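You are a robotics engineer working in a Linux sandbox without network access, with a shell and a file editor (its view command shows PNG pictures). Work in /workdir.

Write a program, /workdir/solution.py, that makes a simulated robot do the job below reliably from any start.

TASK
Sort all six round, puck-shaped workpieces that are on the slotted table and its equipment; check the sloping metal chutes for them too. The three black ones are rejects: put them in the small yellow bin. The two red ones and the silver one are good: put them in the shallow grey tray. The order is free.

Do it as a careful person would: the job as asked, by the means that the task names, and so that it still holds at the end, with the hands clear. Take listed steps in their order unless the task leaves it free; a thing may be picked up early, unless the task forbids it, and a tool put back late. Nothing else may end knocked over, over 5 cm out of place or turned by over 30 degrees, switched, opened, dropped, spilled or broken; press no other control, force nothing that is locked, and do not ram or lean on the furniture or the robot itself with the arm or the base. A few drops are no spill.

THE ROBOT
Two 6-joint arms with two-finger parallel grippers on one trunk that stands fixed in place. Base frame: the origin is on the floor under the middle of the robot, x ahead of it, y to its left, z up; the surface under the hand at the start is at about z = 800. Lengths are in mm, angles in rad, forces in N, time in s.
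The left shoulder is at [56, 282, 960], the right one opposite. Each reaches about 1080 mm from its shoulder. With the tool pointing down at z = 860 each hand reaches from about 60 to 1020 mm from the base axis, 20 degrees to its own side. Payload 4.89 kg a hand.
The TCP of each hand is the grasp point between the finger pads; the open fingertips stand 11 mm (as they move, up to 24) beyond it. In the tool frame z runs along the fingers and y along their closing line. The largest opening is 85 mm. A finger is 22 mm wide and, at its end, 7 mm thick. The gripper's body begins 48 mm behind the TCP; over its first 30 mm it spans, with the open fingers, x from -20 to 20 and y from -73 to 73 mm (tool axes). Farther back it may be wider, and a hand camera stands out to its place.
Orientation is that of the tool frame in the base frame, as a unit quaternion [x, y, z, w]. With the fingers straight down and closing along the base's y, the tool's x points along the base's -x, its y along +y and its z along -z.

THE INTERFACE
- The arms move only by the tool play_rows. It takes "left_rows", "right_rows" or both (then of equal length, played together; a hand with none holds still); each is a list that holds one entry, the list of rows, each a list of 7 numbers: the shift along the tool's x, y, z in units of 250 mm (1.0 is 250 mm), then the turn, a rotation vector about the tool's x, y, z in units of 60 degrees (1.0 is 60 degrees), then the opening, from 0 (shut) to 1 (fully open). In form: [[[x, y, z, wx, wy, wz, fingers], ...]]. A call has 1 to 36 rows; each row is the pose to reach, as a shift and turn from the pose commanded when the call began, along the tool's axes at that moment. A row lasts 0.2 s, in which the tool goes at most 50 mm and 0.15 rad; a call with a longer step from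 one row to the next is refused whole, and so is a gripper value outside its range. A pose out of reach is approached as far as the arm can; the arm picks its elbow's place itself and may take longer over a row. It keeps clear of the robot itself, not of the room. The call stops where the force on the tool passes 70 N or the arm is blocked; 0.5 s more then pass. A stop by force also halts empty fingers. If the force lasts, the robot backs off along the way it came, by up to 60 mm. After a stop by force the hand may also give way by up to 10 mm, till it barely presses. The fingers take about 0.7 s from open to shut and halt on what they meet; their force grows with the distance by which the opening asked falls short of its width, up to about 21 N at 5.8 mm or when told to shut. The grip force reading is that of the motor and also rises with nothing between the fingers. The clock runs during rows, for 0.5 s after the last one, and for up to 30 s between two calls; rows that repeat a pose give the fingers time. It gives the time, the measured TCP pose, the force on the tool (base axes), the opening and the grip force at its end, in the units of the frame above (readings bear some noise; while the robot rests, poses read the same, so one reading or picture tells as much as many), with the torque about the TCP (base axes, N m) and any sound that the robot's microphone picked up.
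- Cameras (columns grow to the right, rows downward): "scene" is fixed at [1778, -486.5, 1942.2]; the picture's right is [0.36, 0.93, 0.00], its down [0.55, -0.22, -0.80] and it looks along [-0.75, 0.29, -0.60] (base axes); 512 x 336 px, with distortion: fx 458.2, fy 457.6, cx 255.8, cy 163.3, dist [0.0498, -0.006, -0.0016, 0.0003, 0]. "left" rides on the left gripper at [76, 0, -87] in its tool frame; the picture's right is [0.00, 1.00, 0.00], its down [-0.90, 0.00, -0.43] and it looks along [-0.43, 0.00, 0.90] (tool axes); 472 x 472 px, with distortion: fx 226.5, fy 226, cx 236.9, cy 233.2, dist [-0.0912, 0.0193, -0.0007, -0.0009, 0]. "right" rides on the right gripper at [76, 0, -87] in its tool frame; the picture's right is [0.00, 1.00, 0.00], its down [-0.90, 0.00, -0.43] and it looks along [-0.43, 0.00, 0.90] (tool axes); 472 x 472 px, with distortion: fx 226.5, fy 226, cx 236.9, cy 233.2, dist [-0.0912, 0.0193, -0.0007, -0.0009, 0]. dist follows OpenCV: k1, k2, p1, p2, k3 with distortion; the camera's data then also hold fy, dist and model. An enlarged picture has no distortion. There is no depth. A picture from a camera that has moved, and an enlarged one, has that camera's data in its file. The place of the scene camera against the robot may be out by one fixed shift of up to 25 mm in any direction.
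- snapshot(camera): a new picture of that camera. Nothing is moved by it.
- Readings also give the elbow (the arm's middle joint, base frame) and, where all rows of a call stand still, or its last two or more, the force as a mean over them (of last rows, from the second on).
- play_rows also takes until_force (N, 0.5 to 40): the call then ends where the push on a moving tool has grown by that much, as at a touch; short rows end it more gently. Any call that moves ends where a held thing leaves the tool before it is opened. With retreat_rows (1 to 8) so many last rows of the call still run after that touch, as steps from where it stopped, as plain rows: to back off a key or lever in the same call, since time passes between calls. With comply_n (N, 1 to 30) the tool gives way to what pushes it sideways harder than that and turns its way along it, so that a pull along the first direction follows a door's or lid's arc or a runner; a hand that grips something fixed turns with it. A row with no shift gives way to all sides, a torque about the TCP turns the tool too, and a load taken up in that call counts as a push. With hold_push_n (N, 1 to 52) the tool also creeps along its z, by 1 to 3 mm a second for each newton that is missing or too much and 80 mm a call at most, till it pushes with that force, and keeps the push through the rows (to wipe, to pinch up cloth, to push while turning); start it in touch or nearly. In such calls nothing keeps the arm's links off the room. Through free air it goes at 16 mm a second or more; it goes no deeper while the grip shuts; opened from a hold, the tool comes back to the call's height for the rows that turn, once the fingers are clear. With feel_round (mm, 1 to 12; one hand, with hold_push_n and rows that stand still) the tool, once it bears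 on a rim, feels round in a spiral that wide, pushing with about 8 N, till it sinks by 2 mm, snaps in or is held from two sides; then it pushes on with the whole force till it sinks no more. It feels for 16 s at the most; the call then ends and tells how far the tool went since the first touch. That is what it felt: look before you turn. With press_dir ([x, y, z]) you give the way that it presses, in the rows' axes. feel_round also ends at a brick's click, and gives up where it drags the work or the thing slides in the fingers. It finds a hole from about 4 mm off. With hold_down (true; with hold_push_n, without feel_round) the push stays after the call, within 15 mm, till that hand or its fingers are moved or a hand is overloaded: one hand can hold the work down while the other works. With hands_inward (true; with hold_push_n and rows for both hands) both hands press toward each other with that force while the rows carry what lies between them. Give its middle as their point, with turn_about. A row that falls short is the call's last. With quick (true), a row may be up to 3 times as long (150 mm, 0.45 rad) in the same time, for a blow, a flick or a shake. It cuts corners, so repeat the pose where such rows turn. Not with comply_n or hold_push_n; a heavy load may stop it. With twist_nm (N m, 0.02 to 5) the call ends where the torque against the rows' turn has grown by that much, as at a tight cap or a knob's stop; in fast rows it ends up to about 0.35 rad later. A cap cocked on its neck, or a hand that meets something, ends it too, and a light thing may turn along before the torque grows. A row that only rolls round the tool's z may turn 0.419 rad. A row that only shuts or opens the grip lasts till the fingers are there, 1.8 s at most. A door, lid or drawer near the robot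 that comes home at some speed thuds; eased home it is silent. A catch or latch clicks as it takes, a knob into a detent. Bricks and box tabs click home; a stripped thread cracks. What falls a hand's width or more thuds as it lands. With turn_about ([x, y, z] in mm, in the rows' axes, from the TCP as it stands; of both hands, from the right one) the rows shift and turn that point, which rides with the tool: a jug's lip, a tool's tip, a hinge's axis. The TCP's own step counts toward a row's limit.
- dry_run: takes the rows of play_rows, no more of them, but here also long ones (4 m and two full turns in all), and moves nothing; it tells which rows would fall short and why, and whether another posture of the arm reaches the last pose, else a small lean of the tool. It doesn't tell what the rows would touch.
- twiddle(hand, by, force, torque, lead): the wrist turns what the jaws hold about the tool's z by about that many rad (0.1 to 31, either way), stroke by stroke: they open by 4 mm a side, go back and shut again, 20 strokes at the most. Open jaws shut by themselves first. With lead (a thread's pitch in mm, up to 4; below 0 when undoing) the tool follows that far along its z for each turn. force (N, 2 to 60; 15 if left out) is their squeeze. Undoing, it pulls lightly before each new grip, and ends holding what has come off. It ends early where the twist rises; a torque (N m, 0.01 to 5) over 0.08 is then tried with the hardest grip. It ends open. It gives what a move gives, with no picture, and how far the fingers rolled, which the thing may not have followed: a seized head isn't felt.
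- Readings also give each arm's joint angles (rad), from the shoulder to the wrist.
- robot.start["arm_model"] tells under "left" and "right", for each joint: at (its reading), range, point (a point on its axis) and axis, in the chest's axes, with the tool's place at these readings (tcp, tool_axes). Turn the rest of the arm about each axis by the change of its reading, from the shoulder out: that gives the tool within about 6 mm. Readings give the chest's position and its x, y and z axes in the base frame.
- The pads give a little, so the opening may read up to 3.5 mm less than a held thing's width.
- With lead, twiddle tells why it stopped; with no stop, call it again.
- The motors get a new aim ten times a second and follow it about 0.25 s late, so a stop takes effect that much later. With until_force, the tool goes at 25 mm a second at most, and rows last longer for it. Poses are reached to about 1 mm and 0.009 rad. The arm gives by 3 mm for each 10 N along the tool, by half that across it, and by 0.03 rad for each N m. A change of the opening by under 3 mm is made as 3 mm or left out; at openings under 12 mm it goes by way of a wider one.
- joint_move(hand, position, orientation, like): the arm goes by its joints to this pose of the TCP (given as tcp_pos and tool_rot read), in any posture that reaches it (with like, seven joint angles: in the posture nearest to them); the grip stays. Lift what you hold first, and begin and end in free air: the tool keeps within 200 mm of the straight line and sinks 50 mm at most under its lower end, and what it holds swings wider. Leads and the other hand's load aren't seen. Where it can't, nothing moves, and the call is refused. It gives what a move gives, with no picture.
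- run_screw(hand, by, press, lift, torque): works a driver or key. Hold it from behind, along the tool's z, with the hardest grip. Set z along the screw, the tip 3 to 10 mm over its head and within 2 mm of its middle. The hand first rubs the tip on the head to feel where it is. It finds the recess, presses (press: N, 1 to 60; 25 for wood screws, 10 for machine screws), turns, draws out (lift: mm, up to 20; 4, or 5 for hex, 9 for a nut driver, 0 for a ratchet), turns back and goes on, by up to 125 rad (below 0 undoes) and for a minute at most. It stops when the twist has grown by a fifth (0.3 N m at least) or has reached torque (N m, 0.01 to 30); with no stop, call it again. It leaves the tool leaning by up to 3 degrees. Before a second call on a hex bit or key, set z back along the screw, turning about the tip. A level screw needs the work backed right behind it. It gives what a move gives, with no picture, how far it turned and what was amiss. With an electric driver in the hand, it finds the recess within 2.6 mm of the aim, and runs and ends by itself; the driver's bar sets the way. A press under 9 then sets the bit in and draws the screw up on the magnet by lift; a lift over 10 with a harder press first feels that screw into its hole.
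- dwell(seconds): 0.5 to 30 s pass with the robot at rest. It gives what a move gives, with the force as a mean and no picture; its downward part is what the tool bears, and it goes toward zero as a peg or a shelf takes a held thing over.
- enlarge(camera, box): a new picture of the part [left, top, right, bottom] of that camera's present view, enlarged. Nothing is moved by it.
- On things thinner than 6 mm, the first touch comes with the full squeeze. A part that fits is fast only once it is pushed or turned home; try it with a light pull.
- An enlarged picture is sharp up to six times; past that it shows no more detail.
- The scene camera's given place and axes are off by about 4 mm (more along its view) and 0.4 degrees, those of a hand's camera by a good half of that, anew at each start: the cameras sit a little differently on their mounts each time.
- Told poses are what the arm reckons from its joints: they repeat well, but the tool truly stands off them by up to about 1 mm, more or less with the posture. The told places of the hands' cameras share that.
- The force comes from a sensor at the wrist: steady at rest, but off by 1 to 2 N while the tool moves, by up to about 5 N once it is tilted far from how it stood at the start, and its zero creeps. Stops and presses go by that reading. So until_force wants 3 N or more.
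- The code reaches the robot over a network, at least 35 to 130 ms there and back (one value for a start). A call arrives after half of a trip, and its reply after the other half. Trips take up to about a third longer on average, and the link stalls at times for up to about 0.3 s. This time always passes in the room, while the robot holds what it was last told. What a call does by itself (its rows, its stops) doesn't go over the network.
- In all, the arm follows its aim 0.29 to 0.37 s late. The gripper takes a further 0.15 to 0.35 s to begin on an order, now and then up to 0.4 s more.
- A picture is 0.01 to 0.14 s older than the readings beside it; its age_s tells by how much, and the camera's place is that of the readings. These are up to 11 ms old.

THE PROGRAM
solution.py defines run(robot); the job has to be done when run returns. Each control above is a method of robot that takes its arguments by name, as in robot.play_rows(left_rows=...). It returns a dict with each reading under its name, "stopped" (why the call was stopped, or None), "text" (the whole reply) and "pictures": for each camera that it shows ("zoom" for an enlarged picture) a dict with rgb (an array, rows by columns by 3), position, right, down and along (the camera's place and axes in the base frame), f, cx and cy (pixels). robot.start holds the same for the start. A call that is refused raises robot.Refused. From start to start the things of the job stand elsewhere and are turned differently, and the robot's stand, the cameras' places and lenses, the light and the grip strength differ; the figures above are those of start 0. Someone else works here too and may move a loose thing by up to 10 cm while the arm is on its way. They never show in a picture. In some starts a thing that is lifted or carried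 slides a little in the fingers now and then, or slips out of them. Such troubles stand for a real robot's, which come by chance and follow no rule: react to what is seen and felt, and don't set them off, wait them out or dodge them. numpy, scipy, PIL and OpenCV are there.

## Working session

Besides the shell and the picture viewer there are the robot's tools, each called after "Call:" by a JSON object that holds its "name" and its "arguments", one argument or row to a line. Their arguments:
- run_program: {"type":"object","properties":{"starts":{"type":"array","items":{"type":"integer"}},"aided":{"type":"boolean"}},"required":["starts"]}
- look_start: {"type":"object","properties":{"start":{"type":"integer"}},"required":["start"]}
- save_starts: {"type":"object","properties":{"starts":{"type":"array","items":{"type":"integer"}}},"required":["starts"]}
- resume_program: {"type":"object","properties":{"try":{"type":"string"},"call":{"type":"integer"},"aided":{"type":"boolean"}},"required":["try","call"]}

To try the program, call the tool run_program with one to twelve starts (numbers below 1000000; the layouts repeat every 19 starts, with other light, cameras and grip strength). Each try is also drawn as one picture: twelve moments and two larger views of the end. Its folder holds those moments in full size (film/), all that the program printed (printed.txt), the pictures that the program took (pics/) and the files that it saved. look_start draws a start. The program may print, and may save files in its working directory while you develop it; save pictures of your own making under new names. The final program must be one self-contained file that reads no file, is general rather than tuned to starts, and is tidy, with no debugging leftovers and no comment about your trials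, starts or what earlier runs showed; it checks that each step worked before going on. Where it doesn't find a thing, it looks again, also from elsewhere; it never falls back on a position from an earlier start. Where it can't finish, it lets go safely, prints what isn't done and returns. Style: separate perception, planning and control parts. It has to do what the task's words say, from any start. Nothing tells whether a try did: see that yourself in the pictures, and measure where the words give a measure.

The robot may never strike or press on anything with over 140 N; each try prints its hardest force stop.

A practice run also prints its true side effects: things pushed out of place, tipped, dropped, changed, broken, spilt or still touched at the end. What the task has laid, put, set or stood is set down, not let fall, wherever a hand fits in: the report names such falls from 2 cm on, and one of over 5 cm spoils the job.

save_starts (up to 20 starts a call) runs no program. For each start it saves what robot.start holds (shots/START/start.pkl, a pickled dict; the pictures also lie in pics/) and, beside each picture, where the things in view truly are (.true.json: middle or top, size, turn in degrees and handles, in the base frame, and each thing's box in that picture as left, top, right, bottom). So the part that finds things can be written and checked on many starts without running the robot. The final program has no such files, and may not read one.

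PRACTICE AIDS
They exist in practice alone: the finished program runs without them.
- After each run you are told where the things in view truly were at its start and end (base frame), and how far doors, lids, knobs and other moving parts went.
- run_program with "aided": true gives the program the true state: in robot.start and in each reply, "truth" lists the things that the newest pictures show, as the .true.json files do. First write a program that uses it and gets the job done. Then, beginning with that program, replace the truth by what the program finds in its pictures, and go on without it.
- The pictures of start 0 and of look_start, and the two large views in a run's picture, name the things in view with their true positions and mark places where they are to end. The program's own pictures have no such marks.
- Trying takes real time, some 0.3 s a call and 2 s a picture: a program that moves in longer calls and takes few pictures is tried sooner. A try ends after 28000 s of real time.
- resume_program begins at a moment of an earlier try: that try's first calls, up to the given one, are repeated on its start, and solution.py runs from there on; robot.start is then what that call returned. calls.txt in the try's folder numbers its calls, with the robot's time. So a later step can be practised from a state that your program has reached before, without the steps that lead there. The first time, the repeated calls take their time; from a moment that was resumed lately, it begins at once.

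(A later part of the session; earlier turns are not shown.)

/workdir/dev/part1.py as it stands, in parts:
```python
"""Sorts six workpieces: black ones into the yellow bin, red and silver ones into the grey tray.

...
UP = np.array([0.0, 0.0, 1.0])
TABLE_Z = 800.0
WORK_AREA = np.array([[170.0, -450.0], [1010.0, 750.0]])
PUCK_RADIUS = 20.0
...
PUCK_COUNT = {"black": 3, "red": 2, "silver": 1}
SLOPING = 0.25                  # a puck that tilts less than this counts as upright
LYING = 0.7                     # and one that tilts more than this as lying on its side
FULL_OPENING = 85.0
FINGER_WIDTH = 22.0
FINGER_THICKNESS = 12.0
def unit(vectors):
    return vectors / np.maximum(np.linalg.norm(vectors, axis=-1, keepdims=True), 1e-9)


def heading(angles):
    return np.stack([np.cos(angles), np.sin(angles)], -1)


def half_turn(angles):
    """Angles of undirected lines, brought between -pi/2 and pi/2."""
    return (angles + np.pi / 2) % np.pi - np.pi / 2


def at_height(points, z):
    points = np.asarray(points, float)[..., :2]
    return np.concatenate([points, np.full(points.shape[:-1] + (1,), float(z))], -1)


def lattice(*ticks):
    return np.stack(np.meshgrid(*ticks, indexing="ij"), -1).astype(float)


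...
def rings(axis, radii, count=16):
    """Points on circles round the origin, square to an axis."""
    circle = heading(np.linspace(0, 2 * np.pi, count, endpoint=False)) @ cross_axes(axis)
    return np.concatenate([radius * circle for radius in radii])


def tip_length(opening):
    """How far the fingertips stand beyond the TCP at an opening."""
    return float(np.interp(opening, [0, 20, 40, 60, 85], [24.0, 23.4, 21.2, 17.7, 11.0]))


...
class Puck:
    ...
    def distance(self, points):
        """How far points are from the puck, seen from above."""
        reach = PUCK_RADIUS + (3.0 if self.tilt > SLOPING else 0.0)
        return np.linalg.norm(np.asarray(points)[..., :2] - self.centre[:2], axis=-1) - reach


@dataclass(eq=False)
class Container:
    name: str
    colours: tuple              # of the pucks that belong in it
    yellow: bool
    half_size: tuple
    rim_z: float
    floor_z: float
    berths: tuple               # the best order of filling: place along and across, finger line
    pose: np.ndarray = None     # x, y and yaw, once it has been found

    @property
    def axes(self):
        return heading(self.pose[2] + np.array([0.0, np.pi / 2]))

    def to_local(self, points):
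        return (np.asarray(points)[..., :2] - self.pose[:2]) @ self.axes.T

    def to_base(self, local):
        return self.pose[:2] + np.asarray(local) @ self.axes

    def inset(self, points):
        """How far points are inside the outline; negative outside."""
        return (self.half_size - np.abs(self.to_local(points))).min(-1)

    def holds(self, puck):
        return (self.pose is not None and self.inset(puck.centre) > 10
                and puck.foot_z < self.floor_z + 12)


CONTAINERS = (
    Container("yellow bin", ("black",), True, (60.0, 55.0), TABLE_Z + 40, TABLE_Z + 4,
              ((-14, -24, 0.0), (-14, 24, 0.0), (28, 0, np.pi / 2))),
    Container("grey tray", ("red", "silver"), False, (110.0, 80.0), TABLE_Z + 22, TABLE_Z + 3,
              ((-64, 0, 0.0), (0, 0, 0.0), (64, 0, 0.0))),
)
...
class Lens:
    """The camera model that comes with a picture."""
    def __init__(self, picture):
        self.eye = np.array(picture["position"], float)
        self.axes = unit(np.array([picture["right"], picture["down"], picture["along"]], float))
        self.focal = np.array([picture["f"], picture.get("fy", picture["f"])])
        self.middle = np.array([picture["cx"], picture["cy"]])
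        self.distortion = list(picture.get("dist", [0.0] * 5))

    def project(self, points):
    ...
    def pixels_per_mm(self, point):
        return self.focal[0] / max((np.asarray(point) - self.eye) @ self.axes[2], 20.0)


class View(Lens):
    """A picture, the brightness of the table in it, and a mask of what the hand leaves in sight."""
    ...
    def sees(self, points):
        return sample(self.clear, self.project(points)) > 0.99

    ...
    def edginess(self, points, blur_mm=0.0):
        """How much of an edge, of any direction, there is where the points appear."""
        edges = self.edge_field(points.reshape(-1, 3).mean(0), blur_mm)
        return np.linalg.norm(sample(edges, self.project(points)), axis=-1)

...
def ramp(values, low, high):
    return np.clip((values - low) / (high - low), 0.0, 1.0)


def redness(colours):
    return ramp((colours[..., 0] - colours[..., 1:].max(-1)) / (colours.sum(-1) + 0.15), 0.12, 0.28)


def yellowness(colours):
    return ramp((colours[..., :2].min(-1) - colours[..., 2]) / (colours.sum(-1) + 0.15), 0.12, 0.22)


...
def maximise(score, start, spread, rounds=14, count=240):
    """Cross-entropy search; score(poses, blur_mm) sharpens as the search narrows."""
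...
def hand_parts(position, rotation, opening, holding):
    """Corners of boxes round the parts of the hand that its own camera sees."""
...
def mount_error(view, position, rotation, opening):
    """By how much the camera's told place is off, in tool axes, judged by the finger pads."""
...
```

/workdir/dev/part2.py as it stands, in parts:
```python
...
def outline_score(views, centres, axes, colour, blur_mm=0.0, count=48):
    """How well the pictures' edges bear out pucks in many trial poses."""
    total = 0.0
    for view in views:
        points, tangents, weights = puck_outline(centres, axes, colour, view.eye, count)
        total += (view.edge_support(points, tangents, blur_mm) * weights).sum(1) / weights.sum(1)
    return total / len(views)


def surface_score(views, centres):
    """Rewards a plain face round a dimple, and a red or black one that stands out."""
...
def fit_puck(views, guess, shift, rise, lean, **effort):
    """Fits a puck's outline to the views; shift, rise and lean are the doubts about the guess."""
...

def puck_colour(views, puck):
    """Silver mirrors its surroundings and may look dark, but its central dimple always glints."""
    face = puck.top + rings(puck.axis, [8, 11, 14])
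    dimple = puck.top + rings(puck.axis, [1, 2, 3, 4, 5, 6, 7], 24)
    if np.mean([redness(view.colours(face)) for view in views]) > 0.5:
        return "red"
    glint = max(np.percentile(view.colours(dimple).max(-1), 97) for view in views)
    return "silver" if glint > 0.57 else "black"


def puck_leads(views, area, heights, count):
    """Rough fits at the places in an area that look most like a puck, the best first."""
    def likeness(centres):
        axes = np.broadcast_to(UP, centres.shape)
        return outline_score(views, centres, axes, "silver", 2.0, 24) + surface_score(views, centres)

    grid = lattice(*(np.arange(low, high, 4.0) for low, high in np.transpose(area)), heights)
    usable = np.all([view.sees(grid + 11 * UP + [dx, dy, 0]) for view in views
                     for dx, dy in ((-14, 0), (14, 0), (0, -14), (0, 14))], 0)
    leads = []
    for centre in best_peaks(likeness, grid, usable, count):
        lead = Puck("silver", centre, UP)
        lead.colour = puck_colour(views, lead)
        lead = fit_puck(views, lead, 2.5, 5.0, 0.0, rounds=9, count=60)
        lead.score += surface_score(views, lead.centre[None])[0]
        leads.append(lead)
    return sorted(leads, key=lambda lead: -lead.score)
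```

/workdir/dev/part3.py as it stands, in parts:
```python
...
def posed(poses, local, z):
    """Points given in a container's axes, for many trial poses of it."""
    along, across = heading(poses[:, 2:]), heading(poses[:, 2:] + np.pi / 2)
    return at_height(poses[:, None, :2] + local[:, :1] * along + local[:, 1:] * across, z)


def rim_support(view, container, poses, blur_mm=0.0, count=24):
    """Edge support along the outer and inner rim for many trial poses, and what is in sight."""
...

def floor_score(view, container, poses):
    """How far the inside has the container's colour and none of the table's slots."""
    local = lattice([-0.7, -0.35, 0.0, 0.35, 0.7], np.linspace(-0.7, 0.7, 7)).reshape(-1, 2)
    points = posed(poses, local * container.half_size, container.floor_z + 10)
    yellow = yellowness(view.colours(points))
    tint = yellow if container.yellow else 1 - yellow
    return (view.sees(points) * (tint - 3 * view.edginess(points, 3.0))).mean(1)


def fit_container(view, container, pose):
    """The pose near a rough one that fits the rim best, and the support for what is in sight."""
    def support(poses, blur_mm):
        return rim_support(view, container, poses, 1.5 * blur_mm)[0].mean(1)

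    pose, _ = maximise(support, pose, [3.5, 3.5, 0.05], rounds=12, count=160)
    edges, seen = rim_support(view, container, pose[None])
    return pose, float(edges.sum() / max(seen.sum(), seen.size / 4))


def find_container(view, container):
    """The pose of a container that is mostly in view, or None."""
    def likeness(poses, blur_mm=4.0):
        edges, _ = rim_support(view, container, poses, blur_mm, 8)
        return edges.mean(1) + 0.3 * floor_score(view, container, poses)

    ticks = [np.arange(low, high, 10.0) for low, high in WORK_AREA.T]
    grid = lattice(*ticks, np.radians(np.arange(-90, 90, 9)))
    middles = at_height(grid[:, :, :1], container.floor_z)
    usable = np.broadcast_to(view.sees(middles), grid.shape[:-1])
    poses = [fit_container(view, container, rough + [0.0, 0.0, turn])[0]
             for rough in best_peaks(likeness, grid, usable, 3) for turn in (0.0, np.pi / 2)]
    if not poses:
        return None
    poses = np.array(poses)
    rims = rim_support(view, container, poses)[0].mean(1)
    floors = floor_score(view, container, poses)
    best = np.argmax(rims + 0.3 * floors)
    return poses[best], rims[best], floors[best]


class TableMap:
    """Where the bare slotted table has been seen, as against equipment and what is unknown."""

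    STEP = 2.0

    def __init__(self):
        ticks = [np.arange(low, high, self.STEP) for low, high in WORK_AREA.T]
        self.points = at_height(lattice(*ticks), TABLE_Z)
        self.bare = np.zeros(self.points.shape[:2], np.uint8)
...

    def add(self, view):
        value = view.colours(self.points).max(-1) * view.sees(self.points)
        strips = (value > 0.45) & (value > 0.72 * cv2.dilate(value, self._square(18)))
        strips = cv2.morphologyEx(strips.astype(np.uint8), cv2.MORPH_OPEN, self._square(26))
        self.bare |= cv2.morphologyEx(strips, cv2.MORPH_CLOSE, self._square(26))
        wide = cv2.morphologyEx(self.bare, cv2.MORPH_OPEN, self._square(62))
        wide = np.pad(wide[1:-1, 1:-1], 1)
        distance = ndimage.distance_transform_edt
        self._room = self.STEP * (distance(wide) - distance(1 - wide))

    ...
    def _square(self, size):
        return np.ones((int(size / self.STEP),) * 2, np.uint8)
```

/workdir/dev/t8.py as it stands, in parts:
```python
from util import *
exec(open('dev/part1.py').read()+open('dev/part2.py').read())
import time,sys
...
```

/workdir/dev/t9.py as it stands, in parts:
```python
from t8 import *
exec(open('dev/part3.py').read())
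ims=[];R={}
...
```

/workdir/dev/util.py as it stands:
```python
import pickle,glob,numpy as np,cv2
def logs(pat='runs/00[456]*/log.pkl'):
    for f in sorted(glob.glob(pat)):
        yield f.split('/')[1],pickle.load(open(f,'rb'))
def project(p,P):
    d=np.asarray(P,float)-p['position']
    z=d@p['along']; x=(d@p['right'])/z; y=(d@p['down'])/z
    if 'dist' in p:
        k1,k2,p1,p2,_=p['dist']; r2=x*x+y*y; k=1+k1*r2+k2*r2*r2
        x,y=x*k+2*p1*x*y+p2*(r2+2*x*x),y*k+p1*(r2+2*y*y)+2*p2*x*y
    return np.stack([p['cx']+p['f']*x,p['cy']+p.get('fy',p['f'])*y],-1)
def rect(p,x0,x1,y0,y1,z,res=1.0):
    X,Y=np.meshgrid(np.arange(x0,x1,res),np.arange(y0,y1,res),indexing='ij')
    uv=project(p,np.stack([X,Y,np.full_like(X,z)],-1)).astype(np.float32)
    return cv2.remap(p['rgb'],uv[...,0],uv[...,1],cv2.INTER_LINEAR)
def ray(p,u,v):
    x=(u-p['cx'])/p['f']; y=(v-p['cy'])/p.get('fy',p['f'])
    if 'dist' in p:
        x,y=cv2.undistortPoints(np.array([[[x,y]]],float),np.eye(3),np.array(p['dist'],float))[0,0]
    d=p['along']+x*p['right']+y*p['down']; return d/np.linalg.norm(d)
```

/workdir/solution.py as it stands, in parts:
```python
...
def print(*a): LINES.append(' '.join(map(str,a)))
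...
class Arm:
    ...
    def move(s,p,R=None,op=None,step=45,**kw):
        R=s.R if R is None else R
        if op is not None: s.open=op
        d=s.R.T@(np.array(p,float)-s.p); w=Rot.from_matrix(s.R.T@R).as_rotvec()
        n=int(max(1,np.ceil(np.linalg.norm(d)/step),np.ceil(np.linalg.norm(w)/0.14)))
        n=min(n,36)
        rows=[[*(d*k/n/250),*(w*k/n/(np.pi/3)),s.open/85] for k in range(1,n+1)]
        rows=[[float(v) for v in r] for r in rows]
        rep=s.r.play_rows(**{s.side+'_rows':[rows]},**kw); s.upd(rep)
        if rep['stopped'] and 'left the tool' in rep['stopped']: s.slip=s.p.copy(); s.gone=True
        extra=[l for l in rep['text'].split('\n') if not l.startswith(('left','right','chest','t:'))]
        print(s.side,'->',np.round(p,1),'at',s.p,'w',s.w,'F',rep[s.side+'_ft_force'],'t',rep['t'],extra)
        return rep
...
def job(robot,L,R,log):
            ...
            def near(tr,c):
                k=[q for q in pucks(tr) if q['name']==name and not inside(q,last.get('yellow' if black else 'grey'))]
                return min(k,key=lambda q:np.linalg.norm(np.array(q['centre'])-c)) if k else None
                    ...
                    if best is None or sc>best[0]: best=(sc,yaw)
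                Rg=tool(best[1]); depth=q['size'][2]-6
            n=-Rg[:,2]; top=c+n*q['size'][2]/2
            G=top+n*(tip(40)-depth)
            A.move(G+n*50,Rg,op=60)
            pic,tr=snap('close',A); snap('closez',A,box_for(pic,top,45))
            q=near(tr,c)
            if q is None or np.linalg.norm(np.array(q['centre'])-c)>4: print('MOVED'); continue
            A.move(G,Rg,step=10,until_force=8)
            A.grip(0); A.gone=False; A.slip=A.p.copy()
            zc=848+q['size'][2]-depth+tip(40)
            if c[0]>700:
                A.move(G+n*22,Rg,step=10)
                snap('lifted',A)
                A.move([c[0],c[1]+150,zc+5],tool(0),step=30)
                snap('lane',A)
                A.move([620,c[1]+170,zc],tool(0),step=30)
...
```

View /workdir/dev/v1.png

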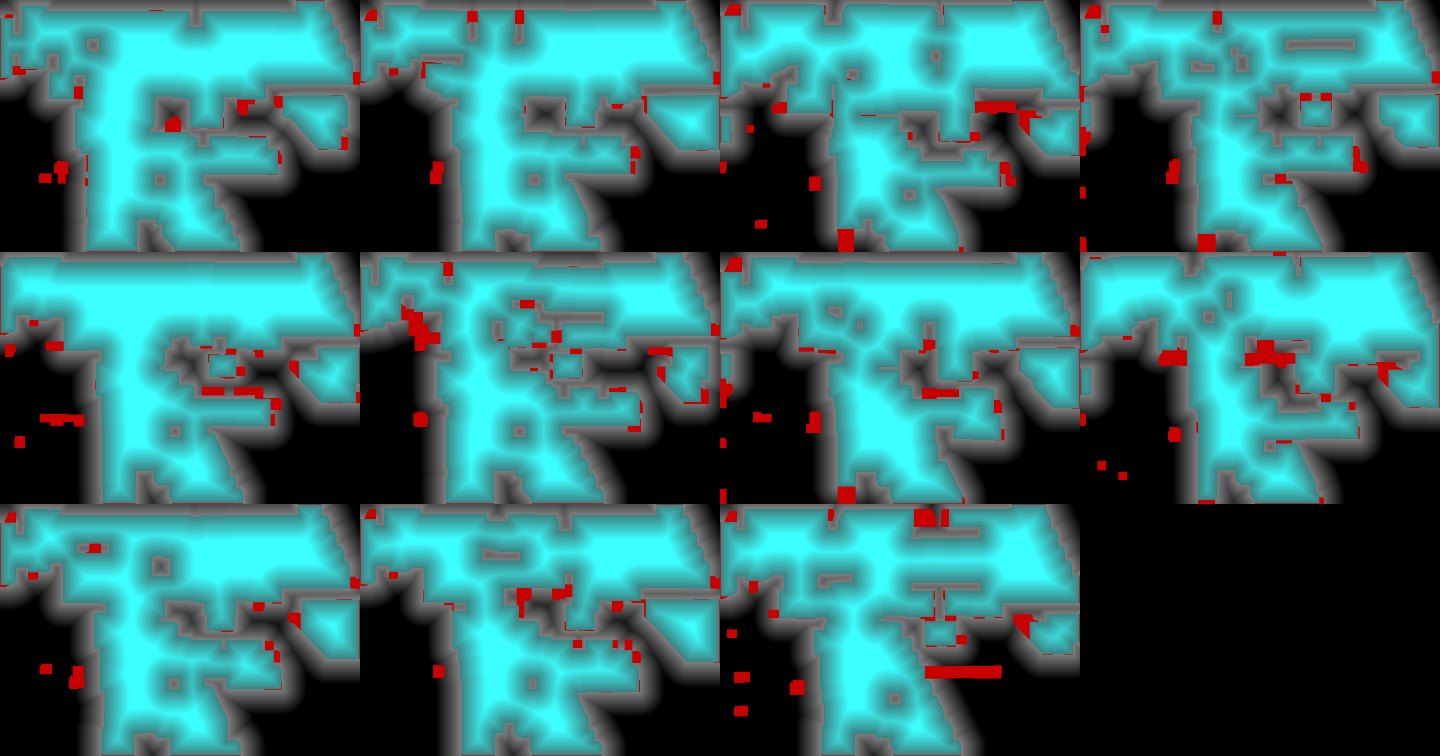

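```bash
cd /workdir; python3 - <<'E'
s=open('dev/part2.py').read()
a=s.index('def puck_colour'); 
s=s[:a]+'''def puck_colour(views, puck):
    """Silver mirrors its surroundings and may look dark, but its central dimple always glints."""
    spot = puck.top if puck.tilt < LYING else puck.centre + 0.8 * PUCK_RADIUS * UP
    colours = [view.colours(spot + rings(UP, range(1, 9), 24)) for view in views]
    if np.mean([redness(seen) for seen in colours]) > 0.5:
        return "red"
    shade, glint = np.max([np.percentile(seen.max(-1), [50, 97]) for seen in colours], 0)
    return "silver" if shade > 0.3 and glint > 0.57 else "black"


def distinct(pucks):
    """The pucks in order of their scores, without those that overlap a better one."""
    kept = []
    for puck in sorted(pucks, key=lambda puck: -puck.score):
        if not any(puck.overlaps(other) for other in kept):
            kept.append(puck)
    return kept


def puck_leads(views, area, heights, count):
    """Rough fits at the places in an area that look most like a puck, the best first."""
    def likeness(centres):
        axes = np.broadcast_to(UP, centres.shape)
        outline = outline_score(views, centres, axes, "silver", 2.0, 24)
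        return outline + surface_score(views, centres)

    grid = lattice(*(np.arange(low, high, 4.0) for low, high in np.transpose(area)), heights)
    usable = np.all([view.sees(grid + corner) for view in views
                     for corner in 11 * UP + rings(UP, [15], 4)], 0)
    leads = []
    for centre in best_peaks(likeness, grid, usable, count):
        lead = Puck("silver", centre, UP)
        lead.colour = puck_colour(views, lead)
        lead = fit_puck(views, lead, 2.5, 5.0, 0.0, rounds=9, count=60)
        lead.score += surface_score(views, lead.centre[None])[0]
        leads.append(lead)
    return distinct(leads)


def measure_puck(views, lead):
    """Fits a lead as an upright puck and, unless that is clearly right, as a tilted one too."""
    upright = fit_puck(views, lead, 2.0, 5.0, 0.0)
    if upright.score > 0.66:
        return upright
    tilts = [(0.5, 6), (np.pi / 2, 8)] if upright.score < 0.5 else [(0.5, 6)]
    axes = [np.cos(tilt) * UP + np.sin(tilt) * way for tilt, count in tilts
            for way in rings(UP, [1.0], count)]
    trials = [fit_puck(views, replace(lead, axis=axis), 3.0, 8.0, 0.15, rounds=10, count=80)
              for axis in axes]
    tilted = fit_puck(views, max(trials, key=lambda puck: puck.score), 1.0, 3.0, 0.08)
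    return tilted if tilted.tilt > SLOPING and tilted.score > upright.score + 0.04 else upright


def is_puck(views, puck):
    """Whether a fit has a puck's outline and plain face, and stands on something."""
    face = puck.top + rings(puck.axis, [8, 10, 12, 14], 24)
    plain = puck.tilt > LYING or np.mean([view.edginess(face) for view in views]) < 0.22
    return puck.score > 0.4 and plain and TABLE_Z - 7 < puck.foot_z < TABLE_Z + 130


def identify_pucks(views, near):
    """The pucks round a point that two close views agree on."""
    area = near[:2] + np.array([[-36.0], [37.0]])
    leads = puck_leads(views, area, TABLE_Z + np.arange(12.0, 85.0, 12.0), 4)
    pucks = []
    for lead in [lead for lead in leads[:3] if lead.score > 0.25]:
        puck = measure_puck(views, lead)
        if puck_colour(views, puck) != puck.colour:
            puck = fit_puck(views, replace(puck, colour=puck_colour(views, puck)), 1.0, 2.0, 0.0)
        if is_puck(views, puck):
            pucks.append(puck)
    return distinct(pucks)


def sight_puck(view, puck):
    """A known puck's present centre in one close view; None if it is no longer there."""
    seen = fit_puck([view], puck, 2.5, 0.7, 0.0)
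    there = (seen.score > 0.38 and np.linalg.norm(seen.centre - puck.centre) < 10
             and puck_colour([view], seen) == puck.colour)
    return seen.centre if there else None


'''
open('dev/part2.py','w').write(s)

s=open('dev/part1.py').read()
s=s.replace('''axis=-1) - reach

''','''axis=-1) - reach

    def overlaps(self, other):
        return np.linalg.norm(self.centre[:2] - other.centre[:2]) < 1.2 * PUCK_RADIUS

''')
s=s.replace('''    pose: np.ndarray = None     # x, y and yaw, once it has been found
''','''    pose: np.ndarray = None     # x, y and yaw, once it has been found
    checked: bool = False       # whether it has been looked at closely since it was last used
''')
open('dev/part1.py','w').write(s)

s=open('dev/part3.py').read()
a=s.index('def floor_score'); b=s.index('class TableMap')
s=s[:a]+'''def floor_score(view, container, poses):
    """How far the inside is yellow, or else plain and without the table's slots."""
    local = lattice([-0.7, -0.35, 0.0, 0.35, 0.7], np.linspace(-0.7, 0.7, 7)).reshape(-1, 2)
    points = posed(poses, local * container.half_size, container.floor_z + 10)
    yellow = yellowness(view.colours(points))
    fitting = yellow if container.yellow else 1 - yellow - 3 * view.edginess(points, 3.0)
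    return (view.sees(points) * fitting).mean(1)


def fit_container(view, container, pose, shift=3.5):
    """The pose near a rough one that fits the rim best."""
    def support(poses, blur_mm):
        return rim_support(view, container, poses, 1.5 * blur_mm)[0].mean(1)

    return maximise(support, pose, [shift, shift, shift / 70], rounds=12, count=160)[0]


def find_container(view, container):
    """The pose of a container that is in view as a whole, or None."""
    def likeness(poses, blur_mm=4.0, count=8):
        edges, _ = rim_support(view, container, poses, blur_mm, count)
        return edges.mean(1) + 0.3 * floor_score(view, container, poses)

    ticks = [np.arange(low, high, 10.0) for low, high in WORK_AREA.T]
    grid = lattice(*ticks, np.radians(np.arange(-90, 90, 9)))
    middles = at_height(grid[:, :, :1], container.floor_z)
    usable = np.broadcast_to(view.sees(middles), grid.shape[:-1])
    poses = np.array([fit_container(view, container, rough + [0.0, 0.0, turn])
                      for rough in best_peaks(likeness, grid, usable, 3) for turn in (0, np.pi / 2)])
    if not len(poses):
        return None
    pose = poses[np.argmax(likeness(poses, 0.0, 24))]
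    sides = rim_support(view, container, pose[None])[0].reshape(4, -1).mean(1)
    found = sides.mean() > 0.42 and sides.min() > 0.2 and floor_score(view, container, pose[None]) > 0.3
    return pose if found else None


def container_in_place(view, container):
    """Whether all walls of the container that are in sight stand where they are expected."""
    pose = fit_container(view, container, container.pose, shift=1.2)
    edges, seen = (side.reshape(4, -1).sum(1) for side in rim_support(view, container, pose[None]))
    shift = container.to_local(pose)
    moved = np.abs(shift[[1, 1, 0, 0]]) > 5
    return not np.any((seen >= 6) & (moved | (edges < 0.25 * seen)))


'''+s[b:]
s=s.replace('''        self.bare |= cv2''','''        strips -= cv2.morphologyEx(strips, cv2.MORPH_OPEN, self._square(58))
        self.bare |= cv2''')
s=s.replace('''    def add(self, view):
''','''    def add(self, view):
        """The table shows as bright strips between its slots; wider blanks are something else."""
''')
open('dev/part3.py','w').write(s)
E
cat > dev/part4.py <<'E'
# ======================================================================================
# Planning
# ======================================================================================

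GRASP_OPENING = 54.0
RELEASE_OPENING = 47.0
MAX_YAW = np.radians(88)        # keeps the wrist from winding up
CARRY_Z = TABLE_Z + 52          # a carried puck's underside: over the rims, yet never high up


def tool_rotation(yaw, axis=UP):
    """Fingers pointing down along an axis; at yaw 0 they close along the base's y."""
    hinge = np.cross(UP, axis)
    lean = Rotation.from_rotvec(unit(hinge) * np.arcsin(np.linalg.norm(hinge)))
    return (lean * Rotation.from_euler("z", yaw)).as_matrix() @ np.diag([-1.0, 1.0, -1.0])


@dataclass
class Grasp:
    yaw: float
    axis: np.ndarray            # the way from which the hand comes
    stand_off: float            # from the puck's centre to the TCP
    hang: float                 # from the TCP to the held puck's underside
    spare_depth: float = 4.0    # by how much the fingers may stop short and still hold

    @property
    def rotation(self):
        return tool_rotation(self.yaw, self.axis)

    def position(self, puck, above=0.0):
        return puck.centre + (self.stand_off + above) * self.axis


def finger_points(centres, lines, opening):
    """Points round the two fingertips, seen from above, for fingers closing along given lines."""
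    inner, outer = opening / 2, opening / 2 + FINGER_THICKNESS
    local = lattice([-outer, -inner, inner, outer], np.array([-0.5, 0, 0.5]) * FINGER_WIDTH)
    along, across = local.reshape(-1, 2).T[..., None]
    lines = lines[..., None]
    return centres[..., None, :2] + along * heading(lines) + across * heading(lines + np.pi / 2)


def clearance(points, origin, pucks, containers):
    """How far points are from pucks and from walls, which they face from the side of origin."""
    gaps = [np.full(points.shape[:-1], 1e3)] + [puck.distance(points) for puck in pucks]
    for container in containers:
        inset = container.inset(points)
        gaps.append(inset - 3.0 if container.inset(origin) > 0 else -inset)
    return np.min(gaps, 0)


def plan_grasp(puck, others, containers, table):
    """The grasp that leaves the fingers most room. On a slope, rails flank the puck."""
    yaws = np.linspace(-MAX_YAW, MAX_YAW, 45)
    lines = yaws + np.pi / 2
    centre = puck.centre[:2]
    fingers = finger_points(centre, lines, GRASP_OPENING)
    gap = clearance(fingers, centre, others, containers).min(-1)
    room = np.min([table.room(centre + side * 45 * heading(lines)) for side in (1, -1)], 0)
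    camera_room = table.room(centre - 76 * heading(yaws))
    cost = (4 * np.maximum(3 - gap, 0) - np.minimum(gap, 25) - 0.3 * np.minimum(room, 0)
            - 0.02 * camera_room + 3 * np.abs(yaws))
    for barred in puck.barred_yaws:
        cost += 80 * ramp(np.abs(half_turn(yaws - barred)), 1.0, 0.0)
    off_slope = np.abs(half_turn(lines - np.arctan2(puck.axis[1], puck.axis[0])))
    tip = tip_length(2 * PUCK_RADIUS)
    if puck.tilt > LYING:
        cost += 400 * np.minimum(off_slope, np.pi / 2 - off_slope + 0.05)
        return Grasp(yaws[np.argmin(cost)], UP, tip - 8, tip - 8 + puck.centre[2] - puck.foot_z)
    if puck.tilt > SLOPING:
        cost += 50 * off_slope
    hang = tip + 8
    return Grasp(yaws[np.argmin(cost)], puck.axis, hang - puck.height / 2, hang)


def plan_berth(container, contents):
    """Where to set a puck down in a container, and at which yaw, clear of walls and pucks."""
    ticks = [np.arange(20 - half, half - 19, 2.0) for half in container.half_size]
    local = lattice(*ticks, np.radians(np.arange(0, 180, 15))).reshape(-1, 3)
    spots, lines = container.to_base(local[:, :2]), local[:, 2] + container.pose[2]
    fingers = finger_points(spots, lines, RELEASE_OPENING)
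    gap = np.minimum(clearance(fingers, container.pose, contents, [container]).min(-1),
                     clearance(spots, container.pose, contents, [container]) - PUCK_RADIUS)
    detour = np.min([np.linalg.norm(local[:, :2] - berth[:2], axis=1) + 10 * rank
                     + 40 * np.abs(half_turn(local[:, 2] - berth[2]))
                     for rank, berth in enumerate(container.berths)], 0)
    best = np.argmin(0.01 * detour - np.minimum(gap, 6.0))
    return spots[best], np.clip(half_turn(lines[best] - np.pi / 2), -MAX_YAW, MAX_YAW)


def plan_rest(near, pucks, containers, table):
    """The nearest spot of bare table for a puck, well away from containers that may have moved."""
    spots = table.points[::5, ::5, :2].reshape(-1, 2)
    room = np.min([table.room(spots)] + [puck.distance(spots) for puck in pucks]
                  + [-container.inset(spots) - 90 for container in containers], 0)
    return spots[np.argmin(np.linalg.norm(spots - near[:2], axis=1) - 30 * np.minimum(room, 55))]


def plan_route(start, goal, pucks, containers, table):
    """A way that keeps over bare table, where nothing is hit and a slipping puck lands well."""
    spots = table.points[::5, ::5, :2]
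    room = np.min([table.room(spots)] + [puck.distance(spots) for puck in pucks]
                  + [-container.inset(spots) for container in containers], 0)
    cost = 1 + 8 * ramp(room, 80, 0) ** 2 + 12 * ramp(room, 0, -30)
    first, last = (np.unravel_index(np.argmin(np.linalg.norm(spots - end[:2], axis=-1)), cost.shape)
                   for end in (start, goal))
    came_from, queue = {}, [(0.0, first, first)]
    while last not in came_from:
        spent, cell, parent = heapq.heappop(queue)
        if cell in came_from:
            continue
        came_from[cell] = parent
        for row in range(max(cell[0] - 1, 0), min(cell[0] + 2, cost.shape[0])):
            for column in range(max(cell[1] - 1, 0), min(cell[1] + 2, cost.shape[1])):
                if (row, column) not in came_from:
                    step = cost[row, column] * ((row - cell[0]) ** 2 + (column - cell[1]) ** 2) ** 0.5
                    heapq.heappush(queue, (spent + step, (row, column), cell))
    cells = [last]
    while cells[-1] != first:
        cells.append(came_from[cells[-1]])
    route = np.array([start[:2]] + [spots[cell] for cell in cells[-2:0:-1]] + [goal[:2]])
    route[1:-1] = ndimage.uniform_filter1d(route, 5, axis=0, mode="nearest")[1:-1]
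    return route


E
cat > dev/part5.py <<'E'
# ======================================================================================
# Control
# ======================================================================================

LOOK_Z = TABLE_Z + 300          # the hands travel and look from here, above all equipment
NEAREST_X = 280.0               # and no nearer to the trunk than this
SHOULDERS = {"left": (56.0, 282.0), "right": (56.0, -282.0)}
PARKING = {"left": (300.0, 540.0), "right": (300.0, -450.0)}


class Arm:
    """One arm with its gripper, moved by poses in the base frame."""

    def __init__(self, robot, side):
        self.robot, self.side = robot, side
        self.opening = FULL_OPENING
        self.held_width = None
        self.stopped = False
        self._read(robot.start)
        self.camera = HandCamera(robot, self)

    @property
    def holding(self):
        return self.held_width is not None

    def move(self, way, rotation=None, step=45.0, until_force=None):
        """Moves the TCP through one or more points, turning evenly. True if it arrives."""
        points = np.vstack([self.position, way])
        run = np.r_[0.0, np.cumsum(np.linalg.norm(np.diff(points, axis=0), axis=1))]
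        start = Rotation.from_matrix(self.rotation)
        end = start if rotation is None else Rotation.from_matrix(rotation)
        turn = (start.inv() * end).as_rotvec()
        count = int(np.ceil(max(1.0, run[-1] / step, np.linalg.norm(turn) / 0.13)))
        shares = np.r_[np.arange(1, count + 1) / count, [] if until_force else [1.0]]
        positions = np.transpose([np.interp(shares * run[-1], run, along) for along in points.T])
        rotations = start * Rotation.from_rotvec(shares[:, None] * turn)
        for first in range(0, len(shares), 36):
            part = slice(first, first + 36)
            turns = Rotation.from_matrix(self.rotation).inv() * rotations[part]
            self._play((positions[part] - self.position) @ self.rotation, turns.as_rotvec(), until_force)
            twist = (Rotation.from_matrix(self.rotation).inv() * rotations[part][-1]).magnitude()
            if self.stopped or twist > 0.06 or np.linalg.norm(positions[part][-1] - self.position) > 5:
                return False
        return True

    def fly(self, place):
        """Takes the empty hand up to the looking height and over to a place."""
        self.opening = FULL_OPENING
        way = np.maximum(at_height([self.position[:2], place[:2]], LOOK_Z), [NEAREST_X, -1e4, 0.0])
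        return self.move(way, tool_rotation(0.0))

    def grip(self):
        """Shuts the fingers. True if they hold something of a puck's size."""
        self._set_opening(0.0)
        if 18 < self.width < 2 * PUCK_RADIUS + 4:
            self.held_width = self.width
        return self.holding

    def release(self, opening):
        self.held_width = None
        self._set_opening(opening)

    def _set_opening(self, opening):
        self.opening = opening
        self._play(np.zeros((1, 3)), np.zeros((1, 3)), None)

    def _play(self, shifts, turns, until_force):
        rows = np.c_[shifts / 250, turns / (np.pi / 3), np.full(len(shifts), self.opening / FULL_OPENING)]
        options = {"until_force": until_force} if until_force else {}
        reply = self.robot.play_rows(**{f"{self.side}_rows": [rows.tolist()]}, **options)
        self._read(reply)
        self.stopped = bool(reply["stopped"])
        if self.holding and ("left the tool" in str(reply["stopped"]) or self.width < self.held_width - 6):
            self.held_width = None

    def _read(self, reply):
        self.position = np.array(reply[f"{self.side}_tcp_pos"], float)
        self.rotation = Rotation.from_quat(reply[f"{self.side}_tool_rot"]).as_matrix()
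        self.width = float(reply[f"{self.side}_grip_width"])


class HandCamera:
    """Takes views with the camera of one hand."""

    def __init__(self, robot, arm):
        self.robot, self.arm = robot, arm
        picture = robot.start["pictures"][arm.side]
        self.size = np.shape(picture["rgb"])[1::-1]
        self._first_lens, self._first_pose = Lens(picture), (arm.position, arm.rotation)
        self._mount_error, self._white = None, None

    def look(self):
        return self._view(self._snapshot())

    def zoom(self, point, reach):
        """A close view of what lies within reach of a point."""
        local = (point + rings(UP, [reach], 12) - self.arm.position) @ self.arm.rotation
        position, rotation = self._first_pose
        pixels = self._first_lens.project(position + local @ rotation.T)
        return self._enlarge(pixels.min(0), pixels.max(0))

    def scan(self):
        """Two enlarged views that together show all that the fingers leave in sight."""
        size = 0.56 * np.array(self.size)
        return [self._enlarge((left, 0), size + (left, 0)) for left in (0, self.size[0] - size[0])]

    def _enlarge(self, low, high):
        box = np.clip([low, high], 0, np.array(self.size) - 1).astype(int)
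        if np.diff(box, axis=0).min() < 24 or self._white is None:
            return self.look()
        reply = self.robot.enlarge(camera=self.arm.side, box=box.ravel().tolist())
        return self._view(reply["pictures"]["zoom"])

    def _snapshot(self):
        return self.robot.snapshot(camera=self.arm.side)["pictures"][self.arm.side]

    def _view(self, picture):
        arm = self.arm
        parts = hand_parts(arm.position, arm.rotation, arm.width, arm.holding)
        if self._white is None:
            self._mount_error = mount_error(View(picture), arm.position, arm.rotation, arm.width)
            clear = View(picture, hand_parts=parts).clear > 0
            self._white = float(np.median(np.max(picture["rgb"], -1)[clear]))
        position = np.array(picture["position"]) - arm.rotation @ self._mount_error
        return View({**picture, "position": position}, self._white, parts)


# ======================================================================================
# The job
# ======================================================================================

# Places to look from: over the near table and the chutes first, then in between and farther out.
STATIONS = ((400, 300), (400, -80), (820, -150), (620, 110), (340, 110), (640, -140), (460, 480),
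            (760, -240), (840, 200), (470, -190), (340, 400), (660, 340), (900, -60))
MAX_TRANSFERS = 30
MAX_FAILURES = 5


class Sorter:
    """Keeps track of where things are, and moves the pucks one by one."""

    def __init__(self, robot):
        self.arms = [Arm(robot, side) for side in ("left", "right")]
        self.active = None
        self.table = TableMap()
        self.containers = [replace(container) for container in CONTAINERS]
        self.pucks = []
        self.stations = list(STATIONS)

    def sort(self):
        for _ in range(MAX_TRANSFERS):
            while self.stations and (self.missing() or len(self.located()) < len(self.containers)):
                self.survey(self.stations.pop(0))
            waiting = [puck for puck in self.unsorted()
                       if puck.failures < MAX_FAILURES and self.home(puck) in self.located()]
            if waiting:
                self.transfer(min(waiting, key=self.priority))
            elif all([self.check(container) for container in self.located()]):
                return

    def finish(self):
        """Leaves the hands empty and clear, and tells what is not done."""
        for arm in self.arms:
            arm.fly(PARKING[arm.side])
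        undone = [f"the {box.name} was not found" for box in self.containers if box.pose is None]
        undone += [f"a {colour} workpiece was not found" for colour in self.missing()]
        undone += [f"a {puck.colour} workpiece is not in the {self.home(puck).name}"
                   for puck in self.unsorted()]
        print("Not done: " + "; ".join(undone) + "." if undone else "All six workpieces are sorted.")

    # ---- What is known ----

    def home(self, puck):
        return next(container for container in self.containers if puck.colour in container.colours)

    def located(self):
        return [container for container in self.containers if container.pose is not None]

    def unsorted(self):
        return [puck for puck in self.pucks if not self.home(puck).holds(puck)]

    def missing(self):
        colours = [puck.colour for puck in self.pucks]
        return [colour for colour, count in PUCK_COUNT.items() for _ in range(count - colours.count(colour))]

    def others(self, puck):
        return [other for other in self.pucks if other is not puck]

    def priority(self, puck):
        """A puck on a slope comes after the one that it rests against; arms change seldom."""
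        arm = self.arm_for(puck.centre, self.home(puck).pose)
        return puck.failures, puck.tilt > SLOPING, arm is not self.active, puck.centre[0]

    def lose(self, puck, place):
        """Forgets a puck, to be searched for from a place outward."""
        self.pucks.remove(puck)
        self.search_from(place)

    def search_from(self, place):
        around = [place[:2] + offset for offset in ((50, 0), (-20, 90), (110, -90))]
        self.stations = around + sorted(STATIONS, key=lambda spot: np.linalg.norm(spot - place[:2]))

    def arm_for(self, *places):
        return min(self.arms, key=lambda arm: max(np.linalg.norm(np.subtract(place[:2], SHOULDERS[arm.side]))
                                                  for place in places))

    def take_arm(self, *places):
        """The arm best placed for some places, with the other one parked."""
        arm = self.arm_for(*places)
        if arm is not self.active:
            for other in self.arms:
                if other is not arm:
                    other.fly(PARKING[other.side])
        self.active = arm
        return arm

    # ---- Looking ----

    def survey(self, station):
        """Looks for what is missing from one place, and inspects what may be a puck."""
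        arm = self.take_arm(station)
        arm.fly(station)
        view = arm.camera.look()
        self.table.add(view)
        for container in self.containers:
            if container.pose is None:
                container.pose = find_container(view, container)
        if not self.missing():
            return
        leads = distinct([lead for part in arm.camera.scan()
                          for lead in puck_leads([part], WORK_AREA, [TABLE_Z + 20], 10)])
        least = 0.42 if len(self.stations) > len(STATIONS) / 2 else 0.32
        for lead in [lead for lead in leads if lead.score > least][:10]:
            known = any(in_line(view, lead, puck) for puck in self.pucks)
            if lead.colour in self.missing() and not known:
                self.inspect(arm, lead.centre)

    def inspect(self, arm, place):
        """Measures the pucks at a place from two sides, and brings what is known up to date."""
        views = []
        for side in (1, -1) if arm.position[1] > place[1] else (-1, 1):
            arm.fly(place[:2] + (-10, 70 * side))
            views.append(arm.camera.zoom(place, 64))
        found = identify_pucks(views, place)
        for puck in list(self.pucks):
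            same = [seen for seen in found if seen.overlaps(puck) and seen.colour == puck.colour]
            if same:
                puck.centre, puck.axis = same[0].centre, same[0].axis
            elif puck.distance(place) < -10:
                self.lose(puck, place)
        for seen in found:
            if seen.colour in self.missing() and not any(map(seen.overlaps, self.pucks)):
                self.pucks.append(seen)

    def check(self, container):
        """Measures a container and its contents from above. True if all is as expected."""
        place = container.pose[:2]
        contents = [puck for puck in self.pucks if container.holds(puck)]
        arm = self.take_arm(place)
        arm.fly(place + (50, 0))
        view = arm.camera.look()
        self.table.add(view)
        pose = find_container(view, container)
        if pose is None:
            container.pose, container.checked = None, False
            self.search_from(place)
            return False
        pose[2] = container.pose[2] + half_turn(pose[2] - container.pose[2])
        view = arm.camera.zoom(at_height(pose, container.rim_z), np.hypot(*container.half_size) + 10)
        container.pose, container.checked = fit_container(view, container, pose), True
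        for puck in contents:
            centre = sight_puck(view, puck)
            if centre is None:
                self.lose(puck, container.pose)
            else:
                puck.centre = centre
        return all(puck in self.pucks and container.holds(puck) for puck in contents)

    # ---- Handling ----

    def transfer(self, puck):
        container = self.home(puck)
        if not container.checked:
            self.check(container)
            return
        arm = self.take_arm(puck.centre, container.pose)
        self.inspect(arm, puck.centre)
        if puck not in self.unsorted():
            return
        grasp = plan_grasp(puck, self.others(puck), self.located(), self.table)
        if not self.pick(arm, puck, grasp):
            puck.failures += 1
            return
        container.checked = False
        spot, yaw = plan_berth(container, [other for other in self.pucks if container.holds(other)
                                           and other is not puck])
        arrived = self.carry(arm, puck, grasp, spot, yaw, container)
        trusted = arrived and (puck.failures > 1 or container_in_place(arm.camera.look(), container))
        if trusted and self.set_down(arm, puck, grasp, container.floor_z):
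            self.check(container)
        elif not (arm.holding and self.put_aside(arm, puck, grasp)):
            self.lose(puck, arm.position)

    def pick(self, arm, puck, grasp):
        """Grips a puck after a last look at it. If it cannot, the hand draws back empty."""
        arm.opening = GRASP_OPENING
        if not (arm.move(grasp.position(puck, 130), grasp.rotation)
                and arm.move(grasp.position(puck, 50), grasp.rotation, 10, until_force=8)):
            puck.barred_yaws.append(grasp.yaw)
            return False
        centre = sight_puck(arm.camera.zoom(puck.centre, 45), puck)
        if centre is None:
            return False
        puck.centre = centre
        if not arm.move([grasp.position(puck, 35), grasp.position(puck)], grasp.rotation, 5, until_force=6):
            puck.barred_yaws.append(grasp.yaw)
            short = (arm.position - grasp.position(puck)) @ grasp.axis + 3
            if len(puck.barred_yaws) < 3 or short > 8:
                arm.move(arm.position + 50 * grasp.axis, step=15)
                return False
            arm.move(grasp.position(puck, short), step=5)
        if arm.grip():
            lift = max(22.0, CARRY_Z - puck.foot_z)
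            if arm.move(arm.position + lift * grasp.axis, step=10, until_force=20) and arm.holding:
                return True
        arm.release(GRASP_OPENING)
        arm.move(grasp.position(puck, 60), step=15)
        return False

    def carry(self, arm, puck, grasp, spot, yaw, container=None):
        """Takes a held puck over a spot; wherever the table is not bare it goes by touch."""
        walls = [other for other in self.located() if other is not container]
        height = CARRY_Z + grasp.hang
        for _ in range(3):
            route = plan_route(arm.position, spot, self.others(puck), walls, self.table)
            room = self.table.room(route)
            if container:
                room[container.inset(route) > -50] = 1.0
            free = int(np.argmax(np.append(room[:-1], 1.0) > 0))
            arrived = free == 0 or arm.move(at_height(route[:free + 1], max(height, arm.position[2])),
                                            tool_rotation(grasp.yaw), 10, until_force=8)
            if arrived and arm.holding:
                arrived = arm.move(at_height(route[free:], height), tool_rotation(yaw), 30,
                                   until_force=8 if room[free:].min() < -30 else None)
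            if arrived or not arm.holding:
                return arm.holding
            height = arm.position[2] + 25
            arm.move(at_height(arm.position, height), step=10)
        return False

    def set_down(self, arm, puck, grasp, floor_z):
        """Lowers a held puck till it stands on the floor below, and lets go. False if it does not."""
        above, contact = arm.position, at_height(arm.position, floor_z + grasp.hang)
        landed = (arm.move(contact + 14 * UP, step=10, until_force=6) and arm.holding
                  and not arm.move(contact - 10 * UP, step=2, until_force=4) and arm.stopped and arm.holding)
        if landed:
            arm.release(RELEASE_OPENING)
            if puck.tilt < LYING:
                puck.axis = UP
            else:
                puck.axis = arm.rotation @ grasp.rotation.T @ puck.axis
            puck.centre = at_height(contact, floor_z + grasp.hang - grasp.stand_off)
        arm.move(above, step=15)
        return landed

    def put_aside(self, arm, puck, grasp):
        """Sets a puck that cannot be delivered on the table. False if its place is not known."""
        puck.failures += 1
        taken = []
        while arm.holding and len(taken) < 3:
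            spot = plan_rest(arm.position, self.others(puck) + taken, self.located(), self.table)
            if self.carry(arm, puck, grasp, spot, 0.0) and self.set_down(arm, puck, grasp, TABLE_Z):
                return True
            taken.append(replace(puck, centre=at_height(spot, TABLE_Z)))
        if arm.holding:
            arm.move(at_height(arm.position, TABLE_Z + grasp.hang - 5), step=3, until_force=4)
            arm.release(GRASP_OPENING)
            arm.move(arm.position + 50 * UP, step=15)
        return False


def run(robot):
    sorter = Sorter(robot)
    sorter.sort()
    sorter.finish()
E
python3 - <<'E'
s=open('/workdir/dev/part2.py').read()
s=s.replace('''def puck_leads(''','''def in_line(view, lead, puck):
    """Whether a lead is at the same place in a view as a puck, whatever their heights."""
    apart = np.linalg.norm(view.project(lead.centre) - view.project(puck.centre))
    return apart < 1.2 * PUCK_RADIUS * view.pixels_per_mm(puck.centre)


def puck_leads(''')
open('/workdir/dev/part2.py','w').write(s)
E
cat > dev/tail.py <<'E'


# ---- development logging ----
import pickle as _pk, time as _tm, traceback as _tb
_L=[]; _P=[]
def _say(*a): _L.append(' '.join(map(str,a)))
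def _f(x):
    if isinstance(x,Puck): return f"<{x.colour} {np.round(x.centre,1).tolist()} t{np.degrees(x.tilt):.0f} s{x.score:.2f}>"
    if isinstance(x,Container): return f"<{x.name} {None if x.pose is None else np.round(x.pose*[1,1,57.3],1).tolist()}>"
    if isinstance(x,View): return f"v{getattr(x,'idx','')}"
    if isinstance(x,Arm): return x.side
    if isinstance(x,Grasp): return f"<yaw {np.degrees(x.yaw):.0f}>"
    if isinstance(x,np.ndarray): return str(np.round(x,1).tolist()) if x.size<7 else f"arr{x.shape}"
    if isinstance(x,(list,tuple)): return '['+', '.join(map(_f,x))+']'
    if isinstance(x,(Sorter,TableMap,HandCamera)): return ''
    if isinstance(x,float): return f"{x:.2f}"
    return str(x)
def _trace(owner,name,pre=False,args=True):
    f=getattr(owner,name) if owner else globals()[name]
    def g(*a,**k):
        sa=' '.join(_f(x) for x in a) if args else ''
        if pre: _say('>>',name,sa)
        r=f(*a,**k)
        if not pre or r is not None: _say('  ',name,'' if pre else sa,'=',_f(r))
        return r
    if owner: setattr(owner,name,g)
    else: globals()[name]=g
for _n in ('survey','inspect','check','transfer','pick','carry','set_down','put_aside','lose'): _trace(Sorter,_n,True)
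for _n in ('puck_leads','plan_grasp','plan_berth','plan_rest','mount_error'): _trace(None,_n,args=False)
for _n in ('measure_puck','identify_pucks','sight_puck','find_container','container_in_place'): _trace(None,_n)
class _Proxy:
    def __init__(s,r): s.r=r; s.start=r.start; s.Refused=r.Refused; s.truth=None; s.n=0; s.seen=set()
    def _pic(s,rep):
        s.n+=1; t=rep.get('truth'); s.truth=t['things'] if isinstance(t,dict) else t
        now={(t['name'][:6],tuple(t.get('centre',t.get('top'))[:3]),t.get('tilt'),t.get('yaw') if 'tray' in t['name'] else None) for t in s.truth or [] if 'work' in t['name'] or 'tray' in t['name']}
        if now-s.seen: _say('      TRUTH',sorted(now-s.seen,key=str))
        s.seen|=now
        return rep
    def snapshot(s,**k): return s._pic(s.r.snapshot(**k))
    def enlarge(s,**k): return s._pic(s.r.enlarge(**k))
    def play_rows(s,**k):
        rep=s.r.play_rows(**k); s.n+=1; side='left' if 'left_rows' in k else 'right'
        _say(f"      #{s.n} t{rep['t']} {side[0]} n{len(k[side+'_rows'][0])} {rep[side+'_tcp_pos']} w{rep[side+'_grip_width']} F{rep[side+'_ft_force']}",'STOP '+rep['stopped'][:60] if rep['stopped'] else '')
        return rep
_mv=Arm.move
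def _move(s,way,*a,**k):
    r=_mv(s,way,*a,**k)
    if not r and not s.stopped: _say('      SHORT of',_f(np.vstack([way])[-1]))
    return r
Arm.move=_move
_vw=HandCamera._view
def _view(s,pic):
    v=_vw(s,pic); v.idx=len(_P); a=s.arm
    _P.append(dict(pic={**pic,'position':v.eye},white=v.white,p=a.position,R=a.rotation,w=a.width,holding=a.holding,side=a.side,truth=s.robot.truth,tag=str(v.idx),call=s.robot.n))
    return v
HandCamera._view=_view
_run=run
def run(robot):
    t0=_tm.process_time(); p=_Proxy(robot)
    try: _run(p)
    except Exception: _say(_tb.format_exc()); raise
    finally:
        _pk.dump(_P,open('log.pkl','wb')); open('lines.txt','w').write('\n'.join(_L))
        c=lambda k:sum(k in l for l in _L)
        print(f"calls {p.n} pics {len(_P)} cpu {_tm.process_time()-t0:.0f} surveys {c('>> survey')} inspects {c('>> inspect')} picks {c('>> pick')} lost {c('>> lose')} aside {c('>> put_aside')} short {c('SHORT')} slips {c('left the tool')}")
E
cat > dev/build.sh <<'E'
#!/bin/sh
cd /workdir; cat dev/part[1-5].py > dev/sol.py
if [ "$1" = clean ]; then cp dev/sol.py solution.py; else cat dev/sol.py dev/tail.py > solution.py; fi
python3 -c "import ast;ast.parse(open('solution.py').read())"; wc -l dev/sol.py
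E
chmod +x dev/build.sh; dev/build.sh
cat > dev/t10.py <<'E'
from util import *
from sol import *
import time
def V(e,W,off=np.zeros(3)):
    pic=dict(e['pic']); pic['position']=np.array(pic['position'])-e['R']@off
    return View(pic,W,hand_parts(e['p'],e['R'],e['w'],30<e['w']<44))
ims=[];R={}
for name,log in logs():
    W={e['side']:np.median(e['pic']['rgb'][40:230].max(-1)) for e in (log[0],log[3])}
    off={}
    for e in (log[0],log[3]): off[e['side']]=mount_error(View(e['pic']),e['p'],e['R'],e['w'])
    M=TableMap()
    for i in (0,3,6): M.add(V(log[i],W[log[i]['side']],off[log[i]['side']]))
    im=np.clip(128+M._room*1.5,0,255).astype(np.uint8); im=np.dstack([im]*3); im[M._room>0,2]=60
    T={str(t['centre'] if 'centre' in t else t['top']):t for i in (0,3,6) for t in log[i]['truth']}.values()
    P=[Puck(t['name'].split()[0],np.array(t['centre']),np.array([0,np.sin(np.radians(t['tilt'])),np.cos(np.radians(t['tilt']))])) for t in T if 'workpiece' in t['name']]
    Cs=[]
    for C in CONTAINERS:
        t=[t for t in T if t['name'].startswith(C.name.split()[0]) and 'tray' in t['name']]
        Cs.append(replace(C,pose=np.array([*t[0].get('centre',t[0].get('top'))[:2],np.radians(t[0]['yaw'])])))
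    px=lambda q:np.round((np.asarray(q)[...,:2]-WORK_AREA[0])/2)[...,::-1].astype(np.int32)
    for C in Cs: cv2.polylines(im,[px(C.to_base(np.array([[1,1],[1,-1],[-1,-1],[-1,1]])*C.half_size))],True,(0,0,0),2)
    for p in P: cv2.circle(im,tuple(px(p.centre).tolist()),10,(0,0,255),2)
    for p in sorted(P,key=lambda p:(p.tilt>.2,p.colour!='black',p.centre[0])):
        C=Cs[p.colour!='black']; O=[q for q in P if q is not p]
        g=plan_grasp(p,O,Cs,M); t0=time.time(); spot,yaw=plan_berth(C,[q for q in O if C.holds(q)]); t1=time.time()
        r=plan_route(p.centre,spot,O,[c for c in Cs if c is not C],M); t2=time.time()
        cv2.polylines(im,[px(r)],False,(255,0,255),2)
        d=40*heading(g.yaw+np.pi/2); cv2.polylines(im,[px([p.centre[:2]-d,p.centre[:2]+d])],False,(0,120,0),3)
        p.centre=at_height(spot,815); p.axis=UP; cv2.circle(im,tuple(px(p.centre).tolist()),10,(255,0,0),1)
    cv2.circle(im,tuple(px(plan_rest(Cs[0].pose,P,Cs,M)).tolist()),5,(0,0,0),-1)
    ims.append(cv2.resize(im[:,:520],None,fx=.72,fy=.72,interpolation=cv2.INTER_AREA))
    for i,e in enumerate(log):
        if e['tag']!='above': continue
        v=V(e,W[e['side']],off[e['side']]); C=Cs[e['side']=='left']; rng=np.random.default_rng(i)
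        R.setdefault((C.name,'same'),[]).append(container_in_place(v,replace(C,pose=C.pose+[*rng.normal(0,1.2,2),0.01])))
        R.setdefault((C.name,'moved'),[]).append(container_in_place(v,replace(C,pose=C.pose+[*(rng.uniform(15,100)*heading(rng.uniform(0,6.3))),0])))
print({k:(sum(v),len(v)) for k,v in R.items()},t1-t0,t2-t1)
ims.append(np.zeros_like(ims[0]))
cv2.imwrite('dev/v1.png',np.vstack([np.hstack(ims[i:i+4]) for i in (0,4,8)]))
E
python3 dev/t10.py
```

```text
1075 dev/sol.py
{('yellow bin', 'same'): (23, 32), ('yellow bin', 'moved'): (1, 32), ('grey tray', 'same'): (28, 32), ('grey tray', 'moved'): (0, 32)} 0.07811808586120605 0.06903529167175293
```

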